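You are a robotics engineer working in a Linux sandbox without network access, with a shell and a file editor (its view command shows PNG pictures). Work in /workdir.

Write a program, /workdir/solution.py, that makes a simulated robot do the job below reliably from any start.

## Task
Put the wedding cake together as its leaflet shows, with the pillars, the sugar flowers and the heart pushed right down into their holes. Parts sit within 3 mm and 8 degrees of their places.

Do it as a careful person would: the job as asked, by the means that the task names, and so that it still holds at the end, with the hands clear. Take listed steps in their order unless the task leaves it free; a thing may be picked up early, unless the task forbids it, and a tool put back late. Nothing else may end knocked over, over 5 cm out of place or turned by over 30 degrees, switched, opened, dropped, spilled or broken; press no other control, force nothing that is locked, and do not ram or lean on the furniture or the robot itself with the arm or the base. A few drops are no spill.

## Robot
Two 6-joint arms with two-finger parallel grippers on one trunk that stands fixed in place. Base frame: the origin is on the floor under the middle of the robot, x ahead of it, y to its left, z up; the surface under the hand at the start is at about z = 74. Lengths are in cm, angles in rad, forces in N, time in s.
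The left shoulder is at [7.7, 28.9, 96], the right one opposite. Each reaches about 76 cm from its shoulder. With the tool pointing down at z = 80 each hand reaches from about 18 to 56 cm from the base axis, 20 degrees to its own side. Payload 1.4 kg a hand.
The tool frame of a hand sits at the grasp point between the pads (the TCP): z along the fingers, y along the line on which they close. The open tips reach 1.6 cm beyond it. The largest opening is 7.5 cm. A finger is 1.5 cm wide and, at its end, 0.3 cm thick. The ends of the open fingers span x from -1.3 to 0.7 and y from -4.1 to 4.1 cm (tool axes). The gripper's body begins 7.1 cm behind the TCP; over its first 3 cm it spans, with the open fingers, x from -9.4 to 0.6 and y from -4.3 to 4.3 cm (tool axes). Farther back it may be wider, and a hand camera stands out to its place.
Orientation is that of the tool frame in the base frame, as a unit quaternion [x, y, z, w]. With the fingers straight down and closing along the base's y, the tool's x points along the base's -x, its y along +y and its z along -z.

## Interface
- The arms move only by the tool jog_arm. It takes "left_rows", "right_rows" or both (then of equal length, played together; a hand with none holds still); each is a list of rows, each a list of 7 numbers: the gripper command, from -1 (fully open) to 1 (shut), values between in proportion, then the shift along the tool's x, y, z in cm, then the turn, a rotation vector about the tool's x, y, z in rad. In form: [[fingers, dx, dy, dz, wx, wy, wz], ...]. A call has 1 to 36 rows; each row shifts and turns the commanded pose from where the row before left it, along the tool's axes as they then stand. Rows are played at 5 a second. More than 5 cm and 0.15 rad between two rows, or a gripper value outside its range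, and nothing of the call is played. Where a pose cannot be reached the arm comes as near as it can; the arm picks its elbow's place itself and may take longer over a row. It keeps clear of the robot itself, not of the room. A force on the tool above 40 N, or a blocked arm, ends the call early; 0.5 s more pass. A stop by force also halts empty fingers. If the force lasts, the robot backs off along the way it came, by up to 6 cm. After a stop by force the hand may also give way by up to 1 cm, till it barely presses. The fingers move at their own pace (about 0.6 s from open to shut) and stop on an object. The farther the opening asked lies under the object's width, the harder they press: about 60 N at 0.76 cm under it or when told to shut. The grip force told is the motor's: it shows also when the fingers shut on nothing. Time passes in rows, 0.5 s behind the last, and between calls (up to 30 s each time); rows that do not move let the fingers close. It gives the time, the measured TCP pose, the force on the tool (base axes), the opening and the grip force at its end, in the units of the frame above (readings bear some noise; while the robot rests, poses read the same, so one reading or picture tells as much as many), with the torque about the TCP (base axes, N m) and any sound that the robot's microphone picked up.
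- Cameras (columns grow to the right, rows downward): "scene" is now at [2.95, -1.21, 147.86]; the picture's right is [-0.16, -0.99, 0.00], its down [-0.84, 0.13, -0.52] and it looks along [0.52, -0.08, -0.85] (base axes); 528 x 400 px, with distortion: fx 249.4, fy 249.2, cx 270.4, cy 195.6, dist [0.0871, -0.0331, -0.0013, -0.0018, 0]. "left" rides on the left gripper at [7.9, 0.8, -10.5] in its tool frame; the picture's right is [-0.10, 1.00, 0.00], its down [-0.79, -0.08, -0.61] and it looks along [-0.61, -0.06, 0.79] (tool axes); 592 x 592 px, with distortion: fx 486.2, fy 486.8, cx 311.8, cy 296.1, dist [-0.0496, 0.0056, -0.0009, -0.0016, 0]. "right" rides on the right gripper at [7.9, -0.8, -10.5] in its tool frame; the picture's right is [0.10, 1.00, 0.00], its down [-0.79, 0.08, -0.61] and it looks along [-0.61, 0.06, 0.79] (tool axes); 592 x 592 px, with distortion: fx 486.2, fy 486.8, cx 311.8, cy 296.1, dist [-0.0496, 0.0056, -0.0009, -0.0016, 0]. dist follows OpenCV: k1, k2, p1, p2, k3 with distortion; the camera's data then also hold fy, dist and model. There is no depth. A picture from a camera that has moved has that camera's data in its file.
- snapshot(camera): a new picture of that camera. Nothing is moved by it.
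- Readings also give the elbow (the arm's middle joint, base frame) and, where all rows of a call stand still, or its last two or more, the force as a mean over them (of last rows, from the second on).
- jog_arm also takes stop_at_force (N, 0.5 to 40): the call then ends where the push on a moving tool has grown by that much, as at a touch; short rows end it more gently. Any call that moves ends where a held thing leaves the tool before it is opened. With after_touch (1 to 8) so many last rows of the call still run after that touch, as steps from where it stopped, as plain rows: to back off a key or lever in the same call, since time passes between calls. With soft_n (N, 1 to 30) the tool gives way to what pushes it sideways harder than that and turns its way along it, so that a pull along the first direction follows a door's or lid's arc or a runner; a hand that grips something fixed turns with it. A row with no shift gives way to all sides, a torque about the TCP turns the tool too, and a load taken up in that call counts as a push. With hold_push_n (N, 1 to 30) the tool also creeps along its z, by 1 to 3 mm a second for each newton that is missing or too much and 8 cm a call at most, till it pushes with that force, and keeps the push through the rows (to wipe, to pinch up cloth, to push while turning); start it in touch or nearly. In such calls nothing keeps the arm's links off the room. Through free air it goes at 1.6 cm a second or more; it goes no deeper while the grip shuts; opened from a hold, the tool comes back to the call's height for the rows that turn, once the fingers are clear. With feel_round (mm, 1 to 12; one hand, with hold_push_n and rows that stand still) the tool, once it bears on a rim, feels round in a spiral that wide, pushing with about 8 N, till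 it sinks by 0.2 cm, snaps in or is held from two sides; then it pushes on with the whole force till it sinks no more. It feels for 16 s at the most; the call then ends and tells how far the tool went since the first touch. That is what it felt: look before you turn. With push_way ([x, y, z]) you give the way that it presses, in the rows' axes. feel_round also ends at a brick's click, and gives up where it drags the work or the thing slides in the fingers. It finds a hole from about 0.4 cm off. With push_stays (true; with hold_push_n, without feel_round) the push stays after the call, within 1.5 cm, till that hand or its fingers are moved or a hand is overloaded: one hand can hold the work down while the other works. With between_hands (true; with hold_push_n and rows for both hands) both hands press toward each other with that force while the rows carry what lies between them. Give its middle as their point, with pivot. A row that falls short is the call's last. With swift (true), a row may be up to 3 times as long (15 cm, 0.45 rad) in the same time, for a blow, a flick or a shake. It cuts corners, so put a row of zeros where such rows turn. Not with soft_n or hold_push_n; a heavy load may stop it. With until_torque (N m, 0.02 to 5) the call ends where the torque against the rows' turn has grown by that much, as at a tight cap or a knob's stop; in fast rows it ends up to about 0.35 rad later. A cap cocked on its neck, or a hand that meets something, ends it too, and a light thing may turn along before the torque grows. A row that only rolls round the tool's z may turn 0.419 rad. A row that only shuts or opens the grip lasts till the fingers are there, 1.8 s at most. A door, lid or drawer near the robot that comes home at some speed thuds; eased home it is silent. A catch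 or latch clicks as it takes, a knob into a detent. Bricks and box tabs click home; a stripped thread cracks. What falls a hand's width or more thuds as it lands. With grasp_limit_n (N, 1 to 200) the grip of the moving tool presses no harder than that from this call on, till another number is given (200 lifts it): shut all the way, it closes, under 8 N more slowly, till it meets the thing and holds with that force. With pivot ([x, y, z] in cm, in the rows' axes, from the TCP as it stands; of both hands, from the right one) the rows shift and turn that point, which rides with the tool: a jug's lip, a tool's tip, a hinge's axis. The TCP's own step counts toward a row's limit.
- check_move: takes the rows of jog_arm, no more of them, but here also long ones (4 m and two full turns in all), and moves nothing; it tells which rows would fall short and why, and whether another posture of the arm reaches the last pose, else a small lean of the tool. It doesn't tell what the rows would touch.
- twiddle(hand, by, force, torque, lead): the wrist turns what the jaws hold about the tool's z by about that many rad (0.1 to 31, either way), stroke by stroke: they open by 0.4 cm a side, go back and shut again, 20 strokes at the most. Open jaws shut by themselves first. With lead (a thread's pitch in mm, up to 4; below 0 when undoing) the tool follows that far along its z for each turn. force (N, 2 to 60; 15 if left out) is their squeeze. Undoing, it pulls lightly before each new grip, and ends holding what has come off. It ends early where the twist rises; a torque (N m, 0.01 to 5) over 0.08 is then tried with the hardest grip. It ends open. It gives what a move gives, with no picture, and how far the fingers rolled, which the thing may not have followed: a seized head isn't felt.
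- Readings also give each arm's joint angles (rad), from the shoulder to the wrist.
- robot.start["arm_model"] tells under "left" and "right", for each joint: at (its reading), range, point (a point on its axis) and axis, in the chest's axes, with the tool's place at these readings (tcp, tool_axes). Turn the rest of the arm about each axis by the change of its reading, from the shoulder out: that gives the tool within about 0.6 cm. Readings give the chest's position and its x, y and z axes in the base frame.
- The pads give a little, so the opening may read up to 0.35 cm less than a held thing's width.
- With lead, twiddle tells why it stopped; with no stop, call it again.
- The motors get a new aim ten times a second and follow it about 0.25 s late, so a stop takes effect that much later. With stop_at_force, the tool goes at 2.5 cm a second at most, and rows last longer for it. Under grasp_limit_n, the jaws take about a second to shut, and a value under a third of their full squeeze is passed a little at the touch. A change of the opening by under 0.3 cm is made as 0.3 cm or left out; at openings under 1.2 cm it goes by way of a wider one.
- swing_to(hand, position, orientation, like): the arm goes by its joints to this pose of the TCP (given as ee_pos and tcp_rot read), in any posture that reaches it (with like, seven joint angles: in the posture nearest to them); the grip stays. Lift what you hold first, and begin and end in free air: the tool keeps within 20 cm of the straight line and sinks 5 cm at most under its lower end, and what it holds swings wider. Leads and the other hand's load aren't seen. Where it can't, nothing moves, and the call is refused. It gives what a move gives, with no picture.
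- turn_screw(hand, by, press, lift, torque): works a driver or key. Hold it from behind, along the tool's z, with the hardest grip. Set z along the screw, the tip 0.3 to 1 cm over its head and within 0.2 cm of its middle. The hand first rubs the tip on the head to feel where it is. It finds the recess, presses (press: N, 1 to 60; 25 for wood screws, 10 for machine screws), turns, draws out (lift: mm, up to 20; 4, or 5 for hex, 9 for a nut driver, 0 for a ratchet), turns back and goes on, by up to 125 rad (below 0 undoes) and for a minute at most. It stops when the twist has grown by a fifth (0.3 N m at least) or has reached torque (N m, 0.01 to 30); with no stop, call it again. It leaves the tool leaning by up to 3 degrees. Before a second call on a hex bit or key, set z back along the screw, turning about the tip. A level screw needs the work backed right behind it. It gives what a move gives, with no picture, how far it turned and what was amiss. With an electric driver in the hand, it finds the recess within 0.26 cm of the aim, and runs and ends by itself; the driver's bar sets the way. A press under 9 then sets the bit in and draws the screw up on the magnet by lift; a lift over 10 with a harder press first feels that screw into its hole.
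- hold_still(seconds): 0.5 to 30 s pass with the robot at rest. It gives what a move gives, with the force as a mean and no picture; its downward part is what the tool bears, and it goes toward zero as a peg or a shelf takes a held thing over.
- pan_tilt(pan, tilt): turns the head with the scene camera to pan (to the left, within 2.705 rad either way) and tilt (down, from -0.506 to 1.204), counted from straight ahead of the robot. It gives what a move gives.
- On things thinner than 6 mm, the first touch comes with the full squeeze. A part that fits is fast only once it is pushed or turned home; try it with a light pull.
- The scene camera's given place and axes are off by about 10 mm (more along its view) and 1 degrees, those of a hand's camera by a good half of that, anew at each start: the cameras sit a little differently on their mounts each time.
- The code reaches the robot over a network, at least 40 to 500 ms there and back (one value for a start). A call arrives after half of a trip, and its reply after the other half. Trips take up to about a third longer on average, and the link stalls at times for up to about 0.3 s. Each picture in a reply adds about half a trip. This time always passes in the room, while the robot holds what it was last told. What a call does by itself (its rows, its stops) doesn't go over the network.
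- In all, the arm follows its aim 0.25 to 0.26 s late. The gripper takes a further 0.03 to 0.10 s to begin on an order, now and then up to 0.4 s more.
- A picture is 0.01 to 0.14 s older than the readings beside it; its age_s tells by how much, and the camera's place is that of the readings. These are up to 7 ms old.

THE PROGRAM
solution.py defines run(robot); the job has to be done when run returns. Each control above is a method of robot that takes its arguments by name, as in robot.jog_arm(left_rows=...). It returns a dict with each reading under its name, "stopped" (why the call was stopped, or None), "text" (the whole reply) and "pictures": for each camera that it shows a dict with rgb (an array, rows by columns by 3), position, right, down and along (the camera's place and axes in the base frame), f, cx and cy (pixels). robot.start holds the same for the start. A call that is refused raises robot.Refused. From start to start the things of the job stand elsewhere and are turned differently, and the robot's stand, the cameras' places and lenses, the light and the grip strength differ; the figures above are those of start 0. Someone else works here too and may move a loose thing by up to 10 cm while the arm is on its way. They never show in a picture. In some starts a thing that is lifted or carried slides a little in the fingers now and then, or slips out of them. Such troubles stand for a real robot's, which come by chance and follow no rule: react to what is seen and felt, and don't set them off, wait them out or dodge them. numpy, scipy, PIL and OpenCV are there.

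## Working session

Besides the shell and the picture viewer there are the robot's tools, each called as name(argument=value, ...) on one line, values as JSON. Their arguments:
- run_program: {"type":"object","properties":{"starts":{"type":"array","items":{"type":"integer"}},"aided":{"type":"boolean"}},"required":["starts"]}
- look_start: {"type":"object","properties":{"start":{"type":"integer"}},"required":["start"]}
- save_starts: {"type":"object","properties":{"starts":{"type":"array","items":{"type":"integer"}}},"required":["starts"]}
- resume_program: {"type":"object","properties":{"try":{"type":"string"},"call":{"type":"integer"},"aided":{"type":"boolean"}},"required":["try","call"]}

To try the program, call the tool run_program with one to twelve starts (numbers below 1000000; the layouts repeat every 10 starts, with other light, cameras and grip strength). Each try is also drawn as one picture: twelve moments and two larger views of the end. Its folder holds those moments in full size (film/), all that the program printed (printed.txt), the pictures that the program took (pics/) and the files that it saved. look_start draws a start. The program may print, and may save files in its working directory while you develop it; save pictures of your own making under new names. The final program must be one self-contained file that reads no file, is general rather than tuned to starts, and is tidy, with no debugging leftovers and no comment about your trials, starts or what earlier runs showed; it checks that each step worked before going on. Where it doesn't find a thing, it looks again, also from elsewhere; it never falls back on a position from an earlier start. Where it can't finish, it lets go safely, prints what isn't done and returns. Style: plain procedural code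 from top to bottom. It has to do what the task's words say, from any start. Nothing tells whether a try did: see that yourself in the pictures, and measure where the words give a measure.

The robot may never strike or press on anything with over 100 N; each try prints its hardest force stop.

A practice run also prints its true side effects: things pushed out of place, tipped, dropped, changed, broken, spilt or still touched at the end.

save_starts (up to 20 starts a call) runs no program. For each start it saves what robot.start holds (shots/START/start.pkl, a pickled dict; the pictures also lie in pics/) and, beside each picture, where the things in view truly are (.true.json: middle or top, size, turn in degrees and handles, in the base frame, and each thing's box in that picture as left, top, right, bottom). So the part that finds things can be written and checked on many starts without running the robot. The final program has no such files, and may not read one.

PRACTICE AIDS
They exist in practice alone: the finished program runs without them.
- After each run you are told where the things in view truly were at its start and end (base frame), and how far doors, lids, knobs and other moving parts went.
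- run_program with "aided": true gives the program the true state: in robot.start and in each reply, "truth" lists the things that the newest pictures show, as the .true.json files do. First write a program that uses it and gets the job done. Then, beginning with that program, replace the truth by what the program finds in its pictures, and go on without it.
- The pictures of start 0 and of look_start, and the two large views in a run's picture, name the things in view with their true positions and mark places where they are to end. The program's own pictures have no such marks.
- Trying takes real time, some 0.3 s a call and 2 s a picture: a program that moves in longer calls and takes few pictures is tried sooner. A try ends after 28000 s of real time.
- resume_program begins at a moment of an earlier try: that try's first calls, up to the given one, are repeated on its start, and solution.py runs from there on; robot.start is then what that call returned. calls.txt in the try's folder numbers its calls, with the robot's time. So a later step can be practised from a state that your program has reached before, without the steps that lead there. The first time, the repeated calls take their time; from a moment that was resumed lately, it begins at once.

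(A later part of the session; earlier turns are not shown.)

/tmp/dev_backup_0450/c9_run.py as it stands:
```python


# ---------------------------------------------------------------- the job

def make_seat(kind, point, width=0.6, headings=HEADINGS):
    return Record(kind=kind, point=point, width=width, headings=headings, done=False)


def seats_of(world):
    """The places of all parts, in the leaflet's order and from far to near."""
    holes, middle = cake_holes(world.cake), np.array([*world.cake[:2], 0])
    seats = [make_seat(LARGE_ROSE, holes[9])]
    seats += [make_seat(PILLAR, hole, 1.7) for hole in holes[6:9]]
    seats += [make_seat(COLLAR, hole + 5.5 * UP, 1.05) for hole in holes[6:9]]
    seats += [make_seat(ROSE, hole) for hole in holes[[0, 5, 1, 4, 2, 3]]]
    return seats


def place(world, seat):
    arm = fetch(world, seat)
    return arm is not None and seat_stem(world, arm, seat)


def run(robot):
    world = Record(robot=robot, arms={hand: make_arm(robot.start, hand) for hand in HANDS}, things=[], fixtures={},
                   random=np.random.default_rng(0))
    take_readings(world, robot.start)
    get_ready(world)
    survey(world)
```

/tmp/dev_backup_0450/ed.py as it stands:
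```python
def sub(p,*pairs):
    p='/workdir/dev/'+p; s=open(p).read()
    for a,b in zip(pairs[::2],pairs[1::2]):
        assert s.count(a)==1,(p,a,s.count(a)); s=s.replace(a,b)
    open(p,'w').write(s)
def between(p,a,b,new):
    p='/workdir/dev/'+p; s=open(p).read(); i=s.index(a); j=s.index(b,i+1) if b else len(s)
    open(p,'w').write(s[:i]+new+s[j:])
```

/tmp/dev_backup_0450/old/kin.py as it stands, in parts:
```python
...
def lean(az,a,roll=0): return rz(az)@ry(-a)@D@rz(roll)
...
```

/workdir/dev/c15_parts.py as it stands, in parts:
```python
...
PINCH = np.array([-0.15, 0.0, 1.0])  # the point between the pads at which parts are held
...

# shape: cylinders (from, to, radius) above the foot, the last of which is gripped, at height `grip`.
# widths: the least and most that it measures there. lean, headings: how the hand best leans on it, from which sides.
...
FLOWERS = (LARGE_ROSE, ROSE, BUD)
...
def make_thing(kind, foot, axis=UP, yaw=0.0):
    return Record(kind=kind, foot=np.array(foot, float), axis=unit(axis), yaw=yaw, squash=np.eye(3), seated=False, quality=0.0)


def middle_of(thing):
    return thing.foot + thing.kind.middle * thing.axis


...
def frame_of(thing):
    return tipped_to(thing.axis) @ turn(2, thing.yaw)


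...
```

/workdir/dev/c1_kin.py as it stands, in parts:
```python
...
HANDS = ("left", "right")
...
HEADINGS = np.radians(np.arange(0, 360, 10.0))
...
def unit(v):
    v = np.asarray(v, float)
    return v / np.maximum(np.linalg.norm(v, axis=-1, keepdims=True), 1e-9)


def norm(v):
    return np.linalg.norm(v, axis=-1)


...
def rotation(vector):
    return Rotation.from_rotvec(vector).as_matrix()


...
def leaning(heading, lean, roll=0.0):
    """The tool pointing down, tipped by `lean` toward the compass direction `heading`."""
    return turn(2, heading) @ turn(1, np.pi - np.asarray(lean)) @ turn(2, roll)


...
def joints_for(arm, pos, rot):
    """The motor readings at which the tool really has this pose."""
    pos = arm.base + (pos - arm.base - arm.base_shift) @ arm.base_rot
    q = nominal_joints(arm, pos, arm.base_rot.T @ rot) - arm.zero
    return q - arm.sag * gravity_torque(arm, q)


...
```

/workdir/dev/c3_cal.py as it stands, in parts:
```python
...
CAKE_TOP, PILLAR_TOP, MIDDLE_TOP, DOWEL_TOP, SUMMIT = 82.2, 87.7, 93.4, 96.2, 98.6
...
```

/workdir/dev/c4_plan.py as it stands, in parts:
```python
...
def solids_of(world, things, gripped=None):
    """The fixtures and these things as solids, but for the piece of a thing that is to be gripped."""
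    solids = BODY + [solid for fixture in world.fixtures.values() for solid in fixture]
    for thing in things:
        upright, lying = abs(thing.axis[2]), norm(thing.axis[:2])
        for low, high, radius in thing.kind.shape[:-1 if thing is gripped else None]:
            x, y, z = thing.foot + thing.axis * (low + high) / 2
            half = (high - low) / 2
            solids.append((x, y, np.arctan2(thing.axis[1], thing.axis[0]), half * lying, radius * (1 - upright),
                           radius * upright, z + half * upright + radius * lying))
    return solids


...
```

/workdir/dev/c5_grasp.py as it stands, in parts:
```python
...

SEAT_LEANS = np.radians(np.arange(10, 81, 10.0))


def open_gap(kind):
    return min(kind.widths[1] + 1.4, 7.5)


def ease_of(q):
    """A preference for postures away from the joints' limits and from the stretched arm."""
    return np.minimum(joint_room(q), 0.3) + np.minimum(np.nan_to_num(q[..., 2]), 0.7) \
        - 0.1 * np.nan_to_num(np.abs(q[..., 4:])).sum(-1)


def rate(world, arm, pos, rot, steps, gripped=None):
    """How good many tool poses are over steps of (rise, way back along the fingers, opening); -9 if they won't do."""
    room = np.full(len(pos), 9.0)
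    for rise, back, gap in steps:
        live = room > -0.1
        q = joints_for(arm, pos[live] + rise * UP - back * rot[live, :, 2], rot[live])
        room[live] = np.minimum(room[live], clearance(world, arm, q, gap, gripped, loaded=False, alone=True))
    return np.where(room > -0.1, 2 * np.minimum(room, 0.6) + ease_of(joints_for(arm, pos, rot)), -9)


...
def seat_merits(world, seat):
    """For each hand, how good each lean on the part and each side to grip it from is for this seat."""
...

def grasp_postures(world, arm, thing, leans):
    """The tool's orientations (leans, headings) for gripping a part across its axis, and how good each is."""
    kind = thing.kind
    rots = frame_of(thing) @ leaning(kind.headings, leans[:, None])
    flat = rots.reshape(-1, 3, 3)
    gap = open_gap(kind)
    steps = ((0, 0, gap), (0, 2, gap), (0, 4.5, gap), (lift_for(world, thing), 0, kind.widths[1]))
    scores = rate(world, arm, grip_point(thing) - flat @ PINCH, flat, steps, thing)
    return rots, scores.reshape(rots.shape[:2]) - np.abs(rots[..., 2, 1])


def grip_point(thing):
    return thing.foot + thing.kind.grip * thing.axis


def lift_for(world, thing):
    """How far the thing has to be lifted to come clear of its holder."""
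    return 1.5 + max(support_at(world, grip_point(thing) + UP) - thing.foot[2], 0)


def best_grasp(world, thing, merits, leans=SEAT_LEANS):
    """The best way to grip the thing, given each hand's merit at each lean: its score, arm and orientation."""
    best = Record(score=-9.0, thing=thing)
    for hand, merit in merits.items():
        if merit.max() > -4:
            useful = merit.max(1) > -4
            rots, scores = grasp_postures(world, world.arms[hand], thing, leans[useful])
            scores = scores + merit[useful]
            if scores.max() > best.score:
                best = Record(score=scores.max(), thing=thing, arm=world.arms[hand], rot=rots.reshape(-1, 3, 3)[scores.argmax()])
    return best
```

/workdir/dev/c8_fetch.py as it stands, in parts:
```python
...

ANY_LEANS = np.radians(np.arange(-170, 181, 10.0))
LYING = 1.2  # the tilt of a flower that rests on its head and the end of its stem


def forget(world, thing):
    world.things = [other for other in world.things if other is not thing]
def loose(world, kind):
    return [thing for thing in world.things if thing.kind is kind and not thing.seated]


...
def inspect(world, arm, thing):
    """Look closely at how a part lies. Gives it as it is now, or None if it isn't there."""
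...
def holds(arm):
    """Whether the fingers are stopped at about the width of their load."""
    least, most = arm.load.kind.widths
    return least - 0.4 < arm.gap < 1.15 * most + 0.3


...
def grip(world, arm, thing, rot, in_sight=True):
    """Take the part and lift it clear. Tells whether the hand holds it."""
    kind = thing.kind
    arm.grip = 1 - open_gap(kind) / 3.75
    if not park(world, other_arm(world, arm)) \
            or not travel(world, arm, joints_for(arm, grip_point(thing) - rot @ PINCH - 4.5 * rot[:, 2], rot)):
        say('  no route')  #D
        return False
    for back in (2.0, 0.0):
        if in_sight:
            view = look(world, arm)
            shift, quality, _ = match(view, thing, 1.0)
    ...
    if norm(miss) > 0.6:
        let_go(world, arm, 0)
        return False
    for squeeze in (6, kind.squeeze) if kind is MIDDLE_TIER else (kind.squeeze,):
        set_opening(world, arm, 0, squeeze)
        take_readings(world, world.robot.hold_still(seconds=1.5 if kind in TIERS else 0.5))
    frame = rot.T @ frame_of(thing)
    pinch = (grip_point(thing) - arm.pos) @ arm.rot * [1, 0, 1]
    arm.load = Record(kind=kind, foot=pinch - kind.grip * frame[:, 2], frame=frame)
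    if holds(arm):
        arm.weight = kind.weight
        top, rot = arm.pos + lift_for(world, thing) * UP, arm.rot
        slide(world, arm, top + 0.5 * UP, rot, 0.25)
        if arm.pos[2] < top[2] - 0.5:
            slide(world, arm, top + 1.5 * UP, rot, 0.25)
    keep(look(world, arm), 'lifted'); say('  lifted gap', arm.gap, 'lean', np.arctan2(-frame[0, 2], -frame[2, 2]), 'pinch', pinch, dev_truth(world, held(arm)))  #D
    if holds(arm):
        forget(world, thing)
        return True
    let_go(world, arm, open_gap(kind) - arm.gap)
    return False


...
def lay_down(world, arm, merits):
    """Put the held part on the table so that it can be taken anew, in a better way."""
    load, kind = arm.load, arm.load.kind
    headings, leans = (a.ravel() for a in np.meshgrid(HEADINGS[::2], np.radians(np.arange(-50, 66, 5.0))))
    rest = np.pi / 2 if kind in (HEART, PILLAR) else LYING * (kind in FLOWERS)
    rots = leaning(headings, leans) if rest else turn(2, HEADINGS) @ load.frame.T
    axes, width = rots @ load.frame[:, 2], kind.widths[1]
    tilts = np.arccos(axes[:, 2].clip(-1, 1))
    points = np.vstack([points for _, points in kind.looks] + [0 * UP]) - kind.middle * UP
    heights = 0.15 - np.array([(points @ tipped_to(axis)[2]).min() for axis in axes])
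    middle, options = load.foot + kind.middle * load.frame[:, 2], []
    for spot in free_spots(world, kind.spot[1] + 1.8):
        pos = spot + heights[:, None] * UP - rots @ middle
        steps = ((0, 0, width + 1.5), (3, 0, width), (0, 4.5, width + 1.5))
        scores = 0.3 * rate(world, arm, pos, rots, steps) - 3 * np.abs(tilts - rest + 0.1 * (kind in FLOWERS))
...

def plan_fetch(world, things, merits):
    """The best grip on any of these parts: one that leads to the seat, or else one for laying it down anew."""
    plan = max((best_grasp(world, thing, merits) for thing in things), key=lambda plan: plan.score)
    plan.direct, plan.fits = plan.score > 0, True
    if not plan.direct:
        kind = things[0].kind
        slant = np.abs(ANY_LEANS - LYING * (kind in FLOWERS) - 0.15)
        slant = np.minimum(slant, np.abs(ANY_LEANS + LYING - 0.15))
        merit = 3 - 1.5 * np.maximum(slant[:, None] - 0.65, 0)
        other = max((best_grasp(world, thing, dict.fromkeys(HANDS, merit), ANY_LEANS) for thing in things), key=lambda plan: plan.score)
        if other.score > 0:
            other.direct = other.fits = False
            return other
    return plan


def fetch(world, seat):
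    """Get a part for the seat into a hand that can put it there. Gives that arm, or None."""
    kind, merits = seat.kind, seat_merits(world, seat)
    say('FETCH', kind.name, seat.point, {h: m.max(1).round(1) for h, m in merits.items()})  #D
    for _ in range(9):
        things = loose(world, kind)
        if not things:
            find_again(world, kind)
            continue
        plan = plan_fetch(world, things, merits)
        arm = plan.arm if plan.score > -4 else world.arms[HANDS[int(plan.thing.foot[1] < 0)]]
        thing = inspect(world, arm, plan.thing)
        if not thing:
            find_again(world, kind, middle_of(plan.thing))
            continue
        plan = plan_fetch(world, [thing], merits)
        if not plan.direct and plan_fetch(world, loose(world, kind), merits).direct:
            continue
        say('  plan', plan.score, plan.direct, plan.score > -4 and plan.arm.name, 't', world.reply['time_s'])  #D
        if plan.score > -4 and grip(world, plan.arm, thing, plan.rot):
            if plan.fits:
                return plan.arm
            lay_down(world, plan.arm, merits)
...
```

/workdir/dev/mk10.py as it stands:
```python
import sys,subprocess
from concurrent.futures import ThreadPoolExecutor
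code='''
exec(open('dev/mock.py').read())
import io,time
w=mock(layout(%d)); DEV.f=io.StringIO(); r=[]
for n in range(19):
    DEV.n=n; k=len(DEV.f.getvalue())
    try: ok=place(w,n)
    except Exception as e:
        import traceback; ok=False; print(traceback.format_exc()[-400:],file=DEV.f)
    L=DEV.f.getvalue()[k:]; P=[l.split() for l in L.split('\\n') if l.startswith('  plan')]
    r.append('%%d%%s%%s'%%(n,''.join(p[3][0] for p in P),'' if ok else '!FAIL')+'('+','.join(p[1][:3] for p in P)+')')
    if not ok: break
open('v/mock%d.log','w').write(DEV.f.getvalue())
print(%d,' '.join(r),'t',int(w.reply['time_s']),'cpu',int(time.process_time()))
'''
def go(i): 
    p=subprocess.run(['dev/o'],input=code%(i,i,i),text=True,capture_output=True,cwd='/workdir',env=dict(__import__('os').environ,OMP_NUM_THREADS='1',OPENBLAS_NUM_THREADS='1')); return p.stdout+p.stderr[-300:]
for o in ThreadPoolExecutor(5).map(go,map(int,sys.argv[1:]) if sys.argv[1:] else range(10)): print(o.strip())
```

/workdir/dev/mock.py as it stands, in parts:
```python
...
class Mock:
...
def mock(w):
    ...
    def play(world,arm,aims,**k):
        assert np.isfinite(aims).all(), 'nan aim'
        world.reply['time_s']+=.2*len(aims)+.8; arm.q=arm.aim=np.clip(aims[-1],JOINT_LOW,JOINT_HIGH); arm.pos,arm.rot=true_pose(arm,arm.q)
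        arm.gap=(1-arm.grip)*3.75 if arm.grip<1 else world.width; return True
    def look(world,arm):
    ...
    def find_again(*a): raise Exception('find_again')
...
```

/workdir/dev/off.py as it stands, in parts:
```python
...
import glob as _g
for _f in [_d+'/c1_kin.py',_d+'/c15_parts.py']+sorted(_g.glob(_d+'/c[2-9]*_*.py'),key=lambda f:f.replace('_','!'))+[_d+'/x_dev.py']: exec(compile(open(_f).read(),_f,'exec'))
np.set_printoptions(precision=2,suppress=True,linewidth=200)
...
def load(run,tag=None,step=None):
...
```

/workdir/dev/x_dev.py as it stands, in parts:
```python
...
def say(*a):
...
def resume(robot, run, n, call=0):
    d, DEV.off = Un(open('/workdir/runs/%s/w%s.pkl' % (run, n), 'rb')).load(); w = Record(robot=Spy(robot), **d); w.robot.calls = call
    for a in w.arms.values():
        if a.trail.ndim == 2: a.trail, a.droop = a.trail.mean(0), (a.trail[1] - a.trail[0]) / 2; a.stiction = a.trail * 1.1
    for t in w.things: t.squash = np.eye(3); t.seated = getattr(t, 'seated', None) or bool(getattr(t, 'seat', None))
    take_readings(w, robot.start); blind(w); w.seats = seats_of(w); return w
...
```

View /workdir/v/a.png

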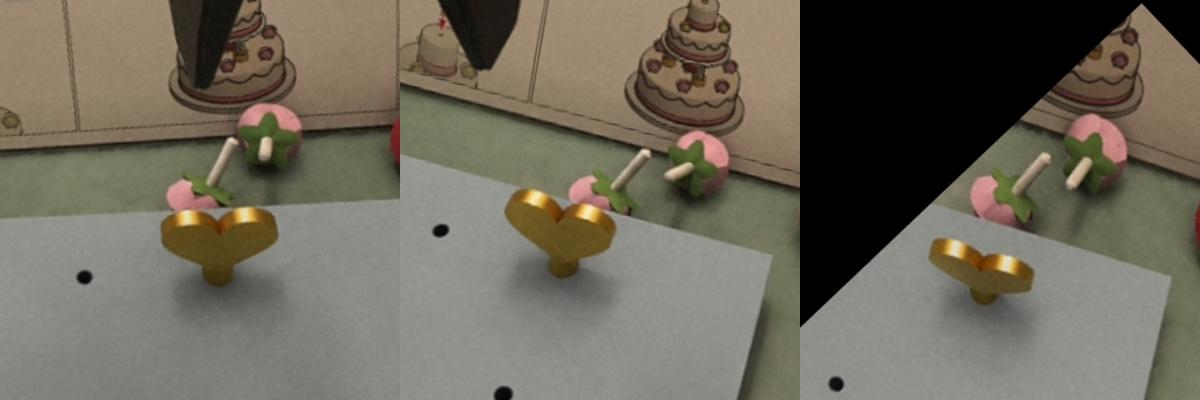

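```bash
cd /workdir && python3 - <<'E'
exec(open('/workdir/dev/ed.py').read())
sub('c15_parts.py', "    return Record(kind=kind, foot=np.array(foot, float), axis=unit(axis), yaw=yaw, squash=np.eye(3), seated=False, quality=0.0)",
"""    return Record(kind=kind, foot=np.array(foot, float), axis=unit(axis), yaw=yaw, grip=kind.grip, widths=kind.widths,
                  squash=np.eye(3), seated=False, quality=0.0)""",
"# shape: cylinders (from, to, radius) above the foot, the last of which is gripped, at height `grip`.", "# shape: cylinders (from, to, radius) above the foot. grip: the height at which it is gripped.")
sub('c4_plan.py', "but for the piece of a thing that is to be gripped.", "but for the piece that is to be gripped at this point.",
"""        for low, high, radius in thing.kind.shape[:-1 if thing is gripped else None]:
            x, y, z = thing.foot + thing.axis * (low + high) / 2
            half = (high - low) / 2
            solids.append((x, y, np.arctan2(thing.axis[1], thing.axis[0]), half * lying, radius * (1 - upright),
                           radius * upright, z + half * upright + radius * lying))
""", """        for low, high, radius in thing.kind.shape:
            middle, half = thing.foot + thing.axis * (low + high) / 2, (high - low) / 2
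            if gripped is None or norm(gripped - middle) > half or norm(np.cross(gripped - middle, thing.axis)) > 0.01:
                solids.append((*middle[:2], np.arctan2(thing.axis[1], thing.axis[0]), half * lying, radius * (1 - upright),
                               radius * upright, middle[2] + half * upright + radius * lying))
""")
sub('c5_grasp.py', """def open_gap(kind):
    return min(kind.widths[1] + 1.4, 7.5)""", """def open_gap(thing):
    return np.clip(thing.widths[1] + 1.4, 2.4, 7.5)""",
"def rate(world, arm, pos, rot, steps, gripped=None):", "def rate(world, arm, pos, rot, steps, gripped=None, least=-0.1):", "live = room > -0.1", "live = room > least",
"np.where(room > -0.1, 2 * np.minimum(room, 0.6) + ease_of(joints_for(arm, pos, rot)), -9)", "np.where(room > least, np.interp(room, (-1, 0, 0.6), (-3, 0, 1.2)) + ease_of(joints_for(arm, pos, rot)), -9)",
"thing.foot + thing.kind.grip * thing.axis", "thing.foot + thing.grip * thing.axis")
between('c5_grasp.py', 'def grasp_postures(', 'def grip_point', '''def grasp_scores(world, arm, thing, rots, least=-0.1):
    """How good these orientations of the tool are for gripping a part and lifting it."""
    gap, point = open_gap(thing), grip_point(thing)
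    steps = ((0, 0, gap), (0, 2, gap), (0, 4.5, gap), (lift_for(world, thing), 0, thing.widths[1]))
    return rate(world, arm, point - rots @ PINCH, rots, steps, point, least) - np.abs(rots[:, 2, 1])


''')
between('c5_grasp.py', 'def best_grasp(', None, '''def best_grasp(world, thing, merits, leans=SEAT_LEANS):
    """The best way to grip the thing across its axis, given each hand's merit at each lean."""
    best = Record(score=-9.0, thing=thing)
    for hand, merit in merits.items():
        arm, useful = world.arms[hand], merit > -4
        if useful.any():
            rots = frame_of(thing) @ leaning(thing.kind.headings, leans[:, None])[useful]
            scores = grasp_scores(world, arm, thing, rots) + merit[useful]
            if scores.max() > best.score:
                best = Record(score=scores.max(), thing=thing, arm=arm, rot=rots[scores.argmax()],
                              grip=thing.grip, widths=thing.widths)
    return best


def grasp_to_lay_down(world, thing):
    """The best grip that only serves to lay the part down elsewhere."""
    slant = np.abs(ANY_LEANS - LYING * (thing.kind in FLOWERS) - 0.15)
    slant = np.minimum(slant, np.abs(ANY_LEANS + LYING - 0.15))
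    merit = np.tile(3 - 1.5 * np.maximum(slant[:, None] - 0.65, 0), len(thing.kind.headings))
    return best_grasp(world, thing, dict.fromkeys(HANDS, merit), ANY_LEANS)


def grasp_in_corner(world, thing):
    """Such a grip for a part that is hemmed in: askew, by a flower's stem, or brushing what is beside it."""
    best, kind = Record(score=-9.0, thing=thing), thing.kind
    across = frame_of(thing) @ leaning(HEADINGS, ANY_LEANS[:, None]).reshape(-1, 3, 3)
    ways = [(kind.grip, kind.widths, 0.0)] + [(kind.grip, kind.widths, 0.45), (1.0, (0.5, 0.6), 0.0)] * (kind in FLOWERS)
    for grip, widths, skew in ways:
        trial = Record(**dict(vars(thing), grip=grip, widths=widths))
        rots = across @ rotation(world.random.uniform(-1, 1, (len(across), 3)) * [skew, 0.1, skew])
        for arm in world.arms.values():
            scores = grasp_scores(world, arm, trial, rots, -0.6) + 2 - np.abs(rots[:, :, 1] @ thing.axis)
            if scores.max() > best.score:
                best = Record(score=scores.max(), thing=thing, arm=arm, rot=rots[scores.argmax()], grip=grip, widths=widths)
    return best
''')
sub('c5_grasp.py', "SEAT_LEANS = np.radians(np.arange(10, 81, 10.0))\n", """SEAT_LEANS = np.radians(np.arange(10, 81, 10.0))
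ANY_LEANS = np.radians(np.arange(-170, 181, 10.0))
LYING = 1.2  # the tilt of a flower that rests on its head and the end of its stem
""")
sub('c8_fetch.py', """ANY_LEANS = np.radians(np.arange(-170, 181, 10.0))
LYING = 1.2  # the tilt of a flower that rests on its head and the end of its stem


""", "", "least, most = arm.load.kind.widths\n    return least - 0.4 <", "least, most = arm.load.widths\n    return max(least - 0.4, 0.2) <", "arm.grip = 1 - open_gap(kind) / 3.75", "arm.grip = 1 - open_gap(thing) / 3.75",
"foot=pinch - kind.grip * frame[:, 2], frame=frame)", "foot=pinch - thing.grip * frame[:, 2], frame=frame, widths=thing.widths)", "open_gap(kind) - arm.gap", "open_gap(thing) - arm.gap",
"axes, width = rots @ load.frame[:, 2], kind.widths[1]", "axes, width = rots @ load.frame[:, 2], load.widths[1]")
between('c8_fetch.py', 'def plan_fetch(', None, '''def plan_fetch(world, things, merits):
    """The best grip on any of these parts: one that leads to the seat (`direct`), or else one for laying it down anew."""
    for rank, planner in enumerate((lambda world, thing: best_grasp(world, thing, merits), grasp_to_lay_down, grasp_in_corner)):
        plan = max((planner(world, thing) for thing in things), key=lambda plan: plan.score)
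        plan.direct, plan.rank = rank == 0, rank
        if plan.score > 0:
            break
    return plan


def fetch(world, seat):
    """Get a part for the seat into a hand that can put it there. Gives that arm, or None."""
    kind, merits = seat.kind, seat_merits(world, seat)
    say('FETCH', kind.name, seat.point, {h: m.max(1).round(1) for h, m in merits.items()})  #D
    for _ in range(10):
        things = loose(world, kind)
        if not things:
            find_again(world, kind)
            continue
        plan = plan_fetch(world, [thing for thing in things if thing.foot[2] > CAKE_TOP - 1] or things, merits)
        arm = plan.arm if plan.score > -4 else world.arms[HANDS[int(plan.thing.foot[1] < 0)]]
        thing, rank = inspect(world, arm, plan.thing), plan.rank
        if not thing:
            find_again(world, kind, middle_of(plan.thing))
            continue
        plan = plan_fetch(world, [thing], merits)
        if plan.rank > rank and plan_fetch(world, loose(world, kind), merits).rank < plan.rank:
            continue
        say('  plan', plan.score, plan.rank, plan.score > -4 and plan.arm.name + str(plan.rank or '') + 's' * (plan.grip == 1), 't', world.reply['time_s'])  #D
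        if plan.score > -4:
            thing.grip, thing.widths = plan.grip, plan.widths
            if grip(world, plan.arm, thing, plan.rot):
                if plan.direct:
                    return plan.arm
                lay_down(world, plan.arm, merits)
            thing.grip, thing.widths = kind.grip, kind.widths
    return None
''')
sub('x_dev.py', "t.squash = np.eye(3);", "t.squash = np.eye(3); t.grip, t.widths = t.kind.grip, t.kind.widths;")
sub('mock.py', "arm.gap=(1-arm.grip)*3.75 if arm.grip<1 else world.width;", "arm.gap=(1-arm.grip)*3.75 if arm.grip<1 else min(arm.gap,.5 if 2.3<arm.gap<2.45 and world.width>2 else world.width);")
sub('mk10.py', "p[3][0] for", "p[3].replace('eft','').replace('ight','') for")
E
time python3 dev/mk10.py 1; grep -A6 "plan.* 2 " v/mock1.log | cut -c1-160
```

```text
1 0r1l(2.9,4.1) 1l(4.2) 2l(4.3) 3l(4.3) 4l(3.8) 5l(3.7) 6r(3.7) 7l(3.9) 8r(3.8) 9l(2.5) 10r1l(3.6,3.5) 11r2sl(2.9,3.6) 12r2sl(3.3,3.6) 13l(3.9) 14l(4.3) 15l(3.3) 16r(2.8) 17l(3.5) 18r(3.9) t 1364 cpu 71
  plan 2.93 2 right2s t 806.20
  last look [.00 .00 .00] 0.80 1.00
  last look [.00 .00 .00] 0.80 1.00
  at grip [-.00 -.00 -.00] [.00 .00 .00]
  lifted gap 0.50 lean 2.47 pinch [-.15 -.00 1.00] 
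  lay down (rose [30.34 29.62 74.23] [.47 .81 .36] 1.05 0.00) score 2.85 tilt 91.34 n 29 [.00 -.01 .00]
  inspect left (rose [30.34 29.62 74.23] [.47 .81 .36] 1.05 0.80) was [31.90 32.33 75.45] 
--
  plan 3.39 2 right2s t 910.90
  last look [.00 .00 .00] 0.80 1.00
  last look [.00 .00 .00] 0.80 1.00
  at grip [-.00 -.00 -.00] [.00 .00 .00]
  lifted gap 0.50 lean 2.58 pinch [-.15 .00 1.00] 
  lay down (rose [30.34 29.62 74.23] [.47 .81 .36] 1.05 0.00) score 2.51 tilt 97.86 n 29 [.00 -.01 .00]
  inspect left (rose [30.34 29.62 74.23] [.47 .81 .36] 1.05 0.80) was [31.90 32.33 75.45] 
real	1m11.905s
user	1m7.192s
sys	0m4.259s
```

```bash
cd /workdir && ls && ls dev && wc -l dev/c*.py && cat mk && cat dev/x_dev.py dev/z_end.py
```

```text
__pycache__
dev
mk
mont.py
pics
runs
shots
solution.py
start0
v
c15_parts.py
c1_kin.py
c2_move.py
c3_cal.py
c4_plan.py
c55_see.py
c5_grasp.py
c6_start.py
c7_aim.py
c85_seat.py
c8_fetch.py
c9_run.py
e30.py
e31.py
e32.py
e33.py
e34.py
ed.py
layouts.pkl
lg
mk10.py
mock.py
o
off.py
old
x_dev.py
z_end.py
   97 dev/c15_parts.py
  158 dev/c1_kin.py
  190 dev/c2_move.py
  121 dev/c3_cal.py
  172 dev/c4_plan.py
  260 dev/c55_see.py
   98 dev/c5_grasp.py
  130 dev/c6_start.py
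  133 dev/c7_aim.py
  295 dev/c85_seat.py
  192 dev/c8_fetch.py
   61 dev/c9_run.py
 1907 total
#!/bin/bash
cd /workdir; cat dev/c1_kin.py dev/c15_parts.py $(python3 -c "import glob;print(*sorted(glob.glob('dev/c[2-9]*_*.py'),key=lambda f:f.replace('_','!')))") dev/x_dev.py "$@" dev/z_end.py > /workdir/solution.py; python3 -m py_compile solution.py; rm -f v/a.png


import pickle, time, io
DEV = Record(log=[], f=None, truth=None, off=np.zeros(3), n=0, keep=True, glides=[], nudges=[])
def say(*a):
    if DEV.f is None: DEV.f = open('log.txt', 'w')
    def fmt(x):
        if isinstance(x, float): return '%.2f' % x
        if isinstance(x, np.ndarray): return '[' + ' '.join(('%.2f' % v).replace('0.', '.', int(abs(v) < .995)) for v in x.ravel()) + ']'
        if isinstance(x, (tuple, list)): return '(' + ' '.join(map(fmt, x)) + ')'
        if isinstance(x, dict): return ' '.join('%s:%s' % (k, fmt(v)) for k, v in x.items())
        return str(x)
    print(*map(fmt, a), file=DEV.f, flush=True)
NAMES = {'middle tier': 'middle cake tier', 'top tier': 'top cake tier', 'pillar': 'cake pillar', 'collar': 'pillar collar', 'rose': 'sugar rose', 'large rose': 'large sugar rose', 'rosebud': 'sugar rosebud', 'heart': 'heart topper'}
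def dev_thing(t): return t and (t.kind.name, t.foot.copy(), t.axis.copy(), float(t.yaw), float(t.quality))
def dev_truth(world, thing):
    if not thing or not DEV.truth: return ''
    c = thing.foot + thing.axis * thing.kind.shape[-1][1] / 2
    L = [t for t in DEV.truth if t['name'] == NAMES[thing.kind.name]]
    if not L: return 'T?'
    t = min(L, key=lambda t: norm(np.array(t['centre']) + DEV.off - c))
    return ('T', np.array(t['centre']) + DEV.off - c, 'tilt', t.get('tilt', 0), 'yaw', t.get('yaw'))
def keep(view, tag=None, **kw):
    d = {k: v for k, v in vars(view).items() if k not in ('arm', 'rgb', 'colours')}
    if DEV.keep: pickle.dump(dict(d, hand=view.arm.name if view.arm else None, errors=view.arm.errors if view.arm else None, table=getattr(view.arm, 'table_colour', None), tag=tag, step=DEV.n, truth=DEV.truth, off=DEV.off, png=cv2.imencode('.jpg', view.rgb[..., ::-1], [1, 97, cv2.IMWRITE_JPEG_SAMPLING_FACTOR, cv2.IMWRITE_JPEG_SAMPLING_FACTOR_444])[1], **kw), open('log.pkl', 'ab'))
    return view
def note(reply):
    return [x for x in reply['text'].split('\n') if not x.startswith(('left_', 'right_', 'chest', 'head pan', 'time_s', 'stops so far', 'left joints', 'right joints')) and x.strip()]
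class Spy:
    def __init__(s, robot): s.r, s.start, s.Refused, s.calls = robot, robot.start, robot.Refused, 0
    def __getattr__(s, name):
        def call(**k):
            r = getattr(s.r, name)(**k); s.calls += 1; DEV.truth = r.get('truth') or DEV.truth
            if name != 'snapshot' and (r['stopped'] or note(r)): say('!!', name, r['time_s'], str(r['stopped'])[:90], str(note(r))[:170])
            return r
        return call
class Pk(pickle.Pickler):
    def persistent_id(s, o): return o.name if any(o is k for k in KINDS) else None
class Un(pickle.Unpickler):
    def persistent_load(s, n): return next(k for k in KINDS if k.name == n)
def checkpoint(world, n):
    d = {k: v for k, v in vars(world).items() if k not in ('robot', 'reply')}
    pickle.dump((DEV.glides, DEV.nudges), open('glides.pkl', 'wb'))
    Pk(open('w%s.pkl' % n, 'wb')).dump((d, DEV.off)); say('=== CHECKPOINT', n, 'call', world.robot.calls, 't', world.reply['time_s'], 'cpu', time.process_time())
def resume(robot, run, n, call=0):
    d, DEV.off = Un(open('/workdir/runs/%s/w%s.pkl' % (run, n), 'rb')).load(); w = Record(robot=Spy(robot), **d); w.robot.calls = call
    for a in w.arms.values():
        if a.trail.ndim == 2: a.trail, a.droop = a.trail.mean(0), (a.trail[1] - a.trail[0]) / 2; a.stiction = a.trail * 1.1
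    for t in w.things: t.squash = np.eye(3); t.grip, t.widths = t.kind.grip, t.kind.widths; t.seated = getattr(t, 'seated', None) or bool(getattr(t, 'seat', None))
    take_readings(w, robot.start); blind(w); w.seats = seats_of(w); return w
def blind(w):
    if 'truth' in w.robot.start and not getattr(w, 'blind', 0): w.blind = 1; w.robot.pan_tilt(pan=2.6, tilt=-.5); w.robot.snapshot(camera='scene')
def fresh(robot):
    w = Record(robot=Spy(robot), arms={h: make_arm(robot.start, h) for h in HANDS}, things=[], fixtures={}, random=np.random.default_rng(0))
    take_readings(w, robot.start); say('ready', get_ready(w), w.cake, w.reply['time_s'])
    c = [t for t in DEV.truth or [] if t['name'] == 'bottom cake tier']
    if c: DEV.off = np.array([*(w.cake[:2] - c[0]['centre'][:2]), 0])
    blind(w); survey(w)
    for t in w.things: say('  found', dev_thing(t))
    w.seats = seats_of(w); return w
def steps(w, which):
    for n in which:
        DEV.n = n; checkpoint(w, n); ok = place(w, n); say('RESULT', n, w.seats[n].kind.name, ok)
        if not ok: return
    checkpoint(w, n + 1)
    for a in w.arms.values(): a.grip = -1.; park(w, a)
_run = run
def run(robot):
    import traceback
    try: _run(robot)
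    except Exception: say('CRASH', traceback.format_exc()[-900:]); print('CRASH')
```

```bash
cd /workdir && cat dev/c9_run.py dev/c85_seat.py
```

```text
# ---------------------------------------------------------------- the job

def make_seat(kind, point, marks=None, width=0.6, steepness=0.45):
    """A place for a part: where its foot goes in, and the holes by which that place is recognised."""
    return Record(kind=kind, point=point, marks=np.array([point]) if marks is None else marks, width=width,
                  steepness=steepness, travel={COLLAR.name: 3.0, TOP_TIER.name: 0.3}.get(kind.name, kind.depth))


def seats_of(world):
    """The places of all parts, in the leaflet's order and from far to near."""
    holes, middle = cake_holes(world.cake), np.array([*world.cake[:2], 0])
    bores = holes[6:9] + (PILLAR_TOP - CAKE_TOP) * UP
    bud_holes = middle + MIDDLE_TOP * UP + BUD_HOLES * [1, 1, 0] @ turn(2, world.cake[2]).T
    return [make_seat(LARGE_ROSE, holes[9]),
            *[make_seat(PILLAR, hole, width=1.7) for hole in holes[6:9]],
            *[make_seat(COLLAR, bore, width=1.05, steepness=0.4) for bore in bores],
            *[make_seat(ROSE, hole) for hole in holes[[0, 5, 1, 4, 2, 3]]],
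            make_seat(MIDDLE_TIER, middle + PILLAR_TOP * UP, bores, 1.05, 0.22),
            make_seat(TOP_TIER, middle + DOWEL_TOP * UP, bud_holes, steepness=0.35),
            *[make_seat(BUD, hole) for hole in bud_holes],
            make_seat(HEART, middle + SUMMIT * UP)]


def place(world, number):
    """Fill a seat, starting over where something goes wrong. Tells whether its part is seen to sit in it."""
    for _ in range(4):
        seat = seats_of(world)[number]
        arm = fetch(world, seat)
        if arm is None:
            break
        if put(world, arm, seat):
            return True
        last_place = arm.pos
        say('  PUT FAILED', bool(arm.load), arm.gap)  #D
        if arm.load and holds(arm):
            slide(world, arm, arm.pos + 2.5 * UP, arm.rot, 0.25)
            lay_down(world, arm, seat_merits(world, seat))
        arm.load, arm.weight, arm.grip = None, 0.0, -1.0
        follow_cake(world)
        find_again(world, seat.kind, last_place)
    return False


def run(robot):
    world = Record(robot=robot, arms={hand: make_arm(robot.start, hand) for hand in HANDS}, things=[], fixtures={},
                   random=np.random.default_rng(0))
    take_readings(world, robot.start)
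    if not get_ready(world):
        print("Nothing is done: the bottom tier was not found.")
        return
    survey(world)
    names = [seat.kind.name for seat in seats_of(world)]
    done = 0
    while done < len(names) and place(world, done):
        done += 1
    for arm in world.arms.values():
        arm.grip = -1.0
        park(world, arm)
    print("Not put in place: " + ", ".join(names[done:]) + "." if done < len(names) else "The cake is put together.")


# ---------------------------------------------------------------- aiming a held part at its seat

HOVER = 1.1


def carried(world, arm, foot, axis):
    """The tool's pose in which its load has this foot and axis, and the yaw of its seat if that matters."""
    thing = held(arm)
    period = 2 * np.pi / thing.kind.turns
    off = (thing.yaw - world.cake[2] + period / 2) % period - period / 2
    rot = tipped_to(axis) @ turn(2, thing.yaw - off * (period > 1)) @ arm.load.frame.T
    return foot - rot @ arm.load.foot, rot


def come_over(world, arm, seat):
    """Bring the held part upright over its seat. Tells whether it got there."""
    load = arm.load
    rots = turn(2, world.cake[2] + np.linspace(0, 2 * np.pi, load.kind.turns, endpoint=False)) @ load.frame.T
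    scores = seat_scores(world, arm, seat, load.foot, rots)
    park(world, other_arm(world, arm))
    best = travel_to_best(world, arm, joints_for(arm, seat.point + 2.4 * UP - rots @ load.foot, rots), scores)
    say('  over', best is not None and (scores[best], np.degrees(np.arctan2(*rots[best, 1::-1, 2]))), 't', world.reply['time_s'])  #D
    load.known, load.anchored, world.watching = np.eye(3), False, False
    return best is not None and holds(arm)


def in_picture(arm, q, points):
    """The share of the points that the arm's camera shows, clear of its fingers, in each of these postures."""
    pos, rot = true_pose(arm, q)
    local = ((points - pos[:, None]) @ rot - arm.cam_pos) @ arm.cam_rot
    x, y = np.abs(local[..., 0] / local[..., 2]), local[..., 1] / local[..., 2]
    return ((x < 0.52) & (y > -0.55) & ((y < -0.17) | (x < 0.18) & (y < 0.15))).mean(1)


def watch(world, arm, seat):
    """Bring the other hand's camera to where it best adds to what is known of the load's place."""
    watcher, (height, radius) = other_arm(world, arm), seat.kind.edge[-1]
    watcher.grip = -1.0
    target = seat.point + 0.5 * UP
    q, rays, distances = viewpoints(world, watcher, target, 18 + radius, 34 + radius)
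    doubt = np.einsum("ni,ij,nj->n", rays, arm.load.known, rays) ** -0.5
    points = np.vstack([seat.marks, seat.point + turned((HOVER, radius), (HOVER + height, radius))])
    room = np.minimum(open_view(world, watcher, target, rays), open_view(world, watcher, target + UP, rays) + 0.3)
    scores = np.interp(room, (-2, 0.45, 1.3), (-12, 2, 3)) - 0.07 * distances + 0.5 * ease_of(q) \
        - 3 * np.abs(rays[:, 2] + seat.steepness) - np.log(doubt / doubt.min(initial=9)) + 4 * in_picture(watcher, q, points) - 3
    best = travel_to_best(world, watcher, q, scores)
    say('  watch', best is not None and (rays[best], distances[best], scores[best]), 't', world.reply['time_s'])  #D
    world.watching, world.view_shift = best is not None, None


def blur(load, by):
    """The load's place has become less sure by so much."""
    load.known = np.linalg.inv(np.linalg.inv(load.known) + by ** 2 * np.eye(3))


def doubt_of(load):
    return np.linalg.eigvalsh(np.linalg.inv(load.known)[:2, :2])[1] ** 0.5


def learn(arm, ways, amounts, errors):
    """Take in that the load's foot lies by these amounts farther along these directions than was thought."""
    ways = ways / errors[:, None]
    arm.load.known = arm.load.known + ways.T @ ways
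    arm.load.foot = arm.load.foot + np.linalg.solve(arm.load.known, ways.T @ (amounts / errors)) @ arm.rot


def hides(thing, view, point):
    """Whether the thing's lower end comes between the camera and the point."""
    height, radius = thing.kind.edge[-1]
    local = (point + np.outer(np.arange(0, 15, 0.2), unit(view.pos - point)) - thing.foot) @ frame_of(thing)
    return ((norm(local[:, :2]) < radius) & (local[:, 2] > thing.kind.edge[0][0] - 0.15) & (local[:, 2] < height)).any()


def sight(world, arm, eye, seat, reach):
    """Measure the held part against the holes at its seat in one picture."""
    load, view, thing = arm.load, look(world, eye), held(arm)
    if eye is arm and load.kind is MIDDLE_TIER:
        off = tier_turn(thing, [view])
        keep(view, 'yaw', thing=dev_thing(thing), squash=thing.squash); say('    turn', off and np.degrees(off), 'yaw', np.degrees(thing.yaw + (off or 0)), dev_truth(world, thing))  #D
        load.frame = load.frame @ turn(2, off or 0.0)
        return
    error = None if eye is arm else world.view_shift
    if error is None:
        error = hole_shift(view, [mark for mark in seat.marks if not hides(thing, view, mark)], seat.width, 0.9)
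    if error is not None:
        view.pos, load.anchored = view.pos + error, True
        if eye is not arm:
            world.view_shift = error
    shift, axis, clarity = (trace_ribbon if load.kind in TIERS else trace)(view, thing, reach)
    keep(view, 'sight', guess=dev_thing(thing), squash=thing.squash, fit=(thing.foot + shift, axis), marks=seat.marks, width=seat.width, reach=reach, anchored=error is not None)  #D
    if clarity > 0.08 and (error is not None or reach > 0.9):
        ray = unit(thing.foot - view.pos)
        side = unit(np.cross(axis, ray))
        ways = np.array([side, np.cross(ray, side)])
        learn(arm, ways, ways @ shift, np.array([0.03, 0.05 + 0.03 * load.kind.edge[-1][1]]) + 0.22 * (error is None))
        load.frame = rotation((0.5 if eye is arm else 0.8) * np.cross(thing.axis, axis) @ arm.rot) @ load.frame
    say('    sight', eye.name[0], error, float(clarity), 'moved', shift, 'tip', held(arm).foot - seat.point, 'axis', held(arm).axis)  #D


def measure(world, arm, seat, reach, viewpoints_left):
    """Measure the held part with both hands' cameras, from further viewpoints while it is in doubt."""
    sight(world, arm, arm, seat, reach)
    for moves in range(viewpoints_left + 1):
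        if moves or not world.watching:
            watch(world, arm, seat)
        if world.watching:
            sight(world, arm, other_arm(world, arm), seat, reach)
        if doubt_of(arm.load) < 0.1:
            break


def sinking_way(arm):
    """Where the load's foot goes for each cm that it rises when only the shoulder turns."""
    lever = levers(arm, arm.load.foot)[:, 1]
    return lever / lever[2]


def sink(world, arm, z, press):
    """Lower the load's foot to this height and press on a little, by the shoulder alone so that it keeps its aim."""
    lead = (arm.trail * strain(arm, arm.q))[1]
    for extra in (0.0, 0.4):
        depth = held(arm).foot[2] - z + press + extra
        step = -depth / levers(arm, arm.load.foot)[2, 1]
        shares = np.append(np.linspace(0, 1, int(abs(depth) / 0.55) + 3)[1:], [1, 1])
        play(world, arm, arm.q + np.outer(np.append(step * shares + lead, step), np.eye(6)[1]))
        if held(arm).foot[2] < z + 0.12:
            break


def aim(world, arm, seat, landing, axis):
    """Hold the part so that it will sink to this place with this axis. Tells whether it is known to be there."""
    load = arm.load
    slide(world, arm, *carried(world, arm, landing + (HOVER + 0.6) * sinking_way(arm), axis), 0.25)
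    blur(load, 0.2)
    for step in range(7):
        measure(world, arm, seat, 1.0 if doubt_of(load) > 0.3 else 0.5, 2 if step < 3 else 0)
        foot = held(arm).foot
        goal = landing + sinking_way(arm) * np.clip(foot[2] - landing[2], HOVER - 0.3, HOVER + 0.3)
        pos, rot = carried(world, arm, goal, axis)
        twist = rotvec(rot @ arm.rot.T)
        say('   aim', step, 'miss', foot - goal, 'twist', twist, 'doubt', doubt_of(load), dev_truth(world, held(arm)))  #D
        if not holds(arm) or step and not load.anchored:
            return False
        if step < 3 and norm(twist / [0.06, 0.06, 0.008 * load.kind.turns]) > 1:
            slide(world, arm, pos, rot, 0.25)
            blur(load, 0.12)
        elif norm(foot - goal) < 0.08 + 0.01 * step:
            break
        else:
            nudge(world, arm, load.foot, landing + sinking_way(arm) * HOVER, 0.05, 0.25, 3)
            blur(load, 0.04)
    return doubt_of(load) < 0.3


# ---------------------------------------------------------------- putting a part in its seat

def lower(world, arm, foot):
    slide(world, arm, foot - arm.rot @ arm.load.foot, arm.rot, 0.15, touching=True)


def push_home(world, arm, seat):
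    """Push the part down, harder each time, till it is as deep as it should be."""
    bottom = seat.point - seat.travel * UP
    for beyond in (0.5, 1.2, 2.5, 4.5):
        lower(world, arm, bottom - beyond * UP)
        say('  push', held(arm).foot - bottom, arm.force, arm.gap, dev_truth(world, make_thing(seat.kind, bottom)))  #D
        if held(arm).foot[2] < bottom[2] + 0.2:
            break


def fit_stem(world, arm, seat, point):
    """Put a stem or a pillar into its hole. Tells whether it went in."""
    if not aim(world, arm, seat, point, UP):
        return False
    sink(world, arm, point[2], 0.45)
    lower(world, arm, point - 1.3 * UP)
    say('  probe', held(arm).foot - seat.point, arm.force, dev_truth(world, held(arm)))  #D
    if held(arm).foot[2] > point[2] - 0.6:
        return False
    push_home(world, arm, seat)
    return True


def fit_collar(world, arm, seat, point):
    """Hook a collar's low edge beside the pillar's top, swing it against the pillar and tip it down over it."""
    low = arm.side * unit(levers(arm, arm.load.foot)[:, 0])
    slanted = unit(UP + 0.25 * low)
    if not aim(world, arm, seat, point + 0.3 * low - 0.07 * unit(arm.rot[:, 2] * [1, 1, 0]), slanted):
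        return False
    sink(world, arm, point[2] - 0.1, 0.35)
    say('  sunk', held(arm).foot - seat.point, dev_truth(world, make_thing(COLLAR, seat.point)))  #D
    lever, lead = levers(arm, arm.load.foot), arm.trail * strain(arm, arm.q)
    swing, drop = -arm.side * (0.9 / norm(lever[:, 0]) + lead[0]), -0.6 / lever[2, 1] + lead[1]
    shares = np.clip(np.arange(1, 10)[:, None] / [4, 3] - [0, 1.5], 0, 1)
    play(world, arm, arm.q + shares * [swing, drop] @ np.eye(2, 6))
    glide(world, arm, [joints_for(arm, *carried(world, arm, point - push * low - depth * UP, axis))
                       for push, depth, axis in ((0.4, 0.7, slanted), (0.3, 1.1, UP), (0.0, 1.3, UP))], 0.15, touching=True)
    say('  tipped', held(arm).foot - seat.point, arm.force, dev_truth(world, held(arm)))  #D
    if held(arm).foot[2] > point[2] - 0.6:
        return False
    push_home(world, arm, seat)
    return True


def fit_middle_tier(world, arm, seat, point):
    """Slant the tier and put two pegs into their pillars, then let it tip level between loosened fingers."""
    low = max(unit(BUD_HOLES * [1, 1, 0]) @ turn(2, world.cake[2]).T, key=lambda way: abs(way @ arm.rot[:, 1]))
    slanted = unit(UP + 0.17 * low)
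    landing = point + 2.3 * (low - norm(held(arm).squash @ arm.rot[:, 1]) * tipped_to(slanted) @ low)
    if not aim(world, arm, seat, landing, slanted):
        return False
    T = lambda s: (keep(look(world, other_arm(world, arm)), 'tier'), say('  ', s, held(arm).foot - landing, arm.force, arm.gap, dev_truth(world, make_thing(MIDDLE_TIER, seat.point - UP))))  #D
    sink(world, arm, landing[2] - 0.65, 0.15)
    T('sunk')  #D
    if held(arm).foot[2] > landing[2] - 0.4:
        return False
    pos, rot, arm.weight = arm.pos, arm.rot, 0.0
    leaning_on = arm.q + joints_for(arm, pos + low, rot) - joints_for(arm, pos, rot)
    play(world, arm, [leaning_on])
    T('preload')  #D
    arm.grip = 1 - 1.45 / 3.75
    play(world, arm, [leaning_on] * 14)
    T('caged')  #D
    slide(world, arm, pos - low, rot, 0.15, touching=True)
    T('level')  #D
    return True


def fit_top_tier(world, arm, seat, point):
    """Rest the top tier's hole lightly on the dowel, down which it slides by itself."""
    if not aim(world, arm, seat, point, UP):
        return False
    sink(world, arm, point[2], 0.25)
    keep(look(world, other_arm(world, arm)), 'tier'); say('  sunk', held(arm).foot - seat.point, arm.force, dev_truth(world, make_thing(TOP_TIER, seat.point)))  #D
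    return True


def shows_in_place(view, thing, slack):
    """Whether the picture shows the part upright in its place, at most so much too high."""
    if thing.kind is PILLAR:
        shift = hole_shift(view, [thing.foot + 12.5 * UP], 1.05, 1.2)
    elif thing.kind in TIERS:
        shift, axis, clarity = trace_ribbon(view, thing, 1.2)
        say('  axis', axis, float(clarity))  #D
        shift = shift if clarity > 0.08 and norm(axis[:2]) < 0.07 else None
    else:
        shift, quality, _ = match(view, thing, 1.2)
        say('  quality', quality, _)  #D
        shift = shift if quality > 0.25 else None
    keep(view, 'sits', thing=dev_thing(thing)); say('  SITS', shift, dev_truth(DEV, thing))  #D
    return shift is not None and shift[2] < slack and norm(shift) < 0.9


def sits(world, arm, thing):
    """Whether the part is seen to be down in its place: by the other hand's camera, or else from further sides."""
    watcher = other_arm(world, arm)
    if world.watching and world.view_shift is not None:
        view = look(world, watcher)
        view.pos = view.pos + world.view_shift
        if shows_in_place(view, thing, 0.3):
            return True
    arm.grip = -1.0
    return any(shows_in_place(view, thing, 0.4) for eye in (watcher, arm, watcher)
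               for view in look_round(world, eye, grip_point(thing), 20 + thing.kind.spot[1], 2, thing, 0.4))


def put(world, arm, seat):
    """Put the held part in its seat, trying a little to the side if it won't go. Tells whether it sits there."""
    kind = seat.kind
    fit = {COLLAR.name: fit_collar, MIDDLE_TIER.name: fit_middle_tier, TOP_TIER.name: fit_top_tier}.get(kind.name, fit_stem)
    if not come_over(world, arm, seat):
        return False
    for attempt in range(7):
        entered = fit(world, arm, seat, seat.point + ring(0.1 * attempt ** 0.5 * (attempt > 1), [137.5 * attempt])[0])
        say('  TRY', attempt, held(arm).foot - seat.point, 'IN' if entered else 'out', arm.gap, 't', world.reply['time_s'])  #D
        if entered:
            left, rot = held(arm), arm.rot
            let_go(world, arm, 2.5 if kind is MIDDLE_TIER else 1.0)
            thing = make_thing(kind, seat.point - kind.depth * UP, UP, world.cake[2])
            world.things.append(thing)
            thing.seated = sits(world, arm, thing)
            if thing.seated:
                return True
            forget(world, thing)
            say('  TAKE BACK')  #D
            if not (grip(world, arm, left, rot, in_sight=False) and come_over(world, arm, seat)):
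                return False
        elif not (holds(arm) and arm.load.anchored):
            return False
        elif attempt % 2:
            world.watching = False
        blur(arm.load, 0.25)
    return False
```

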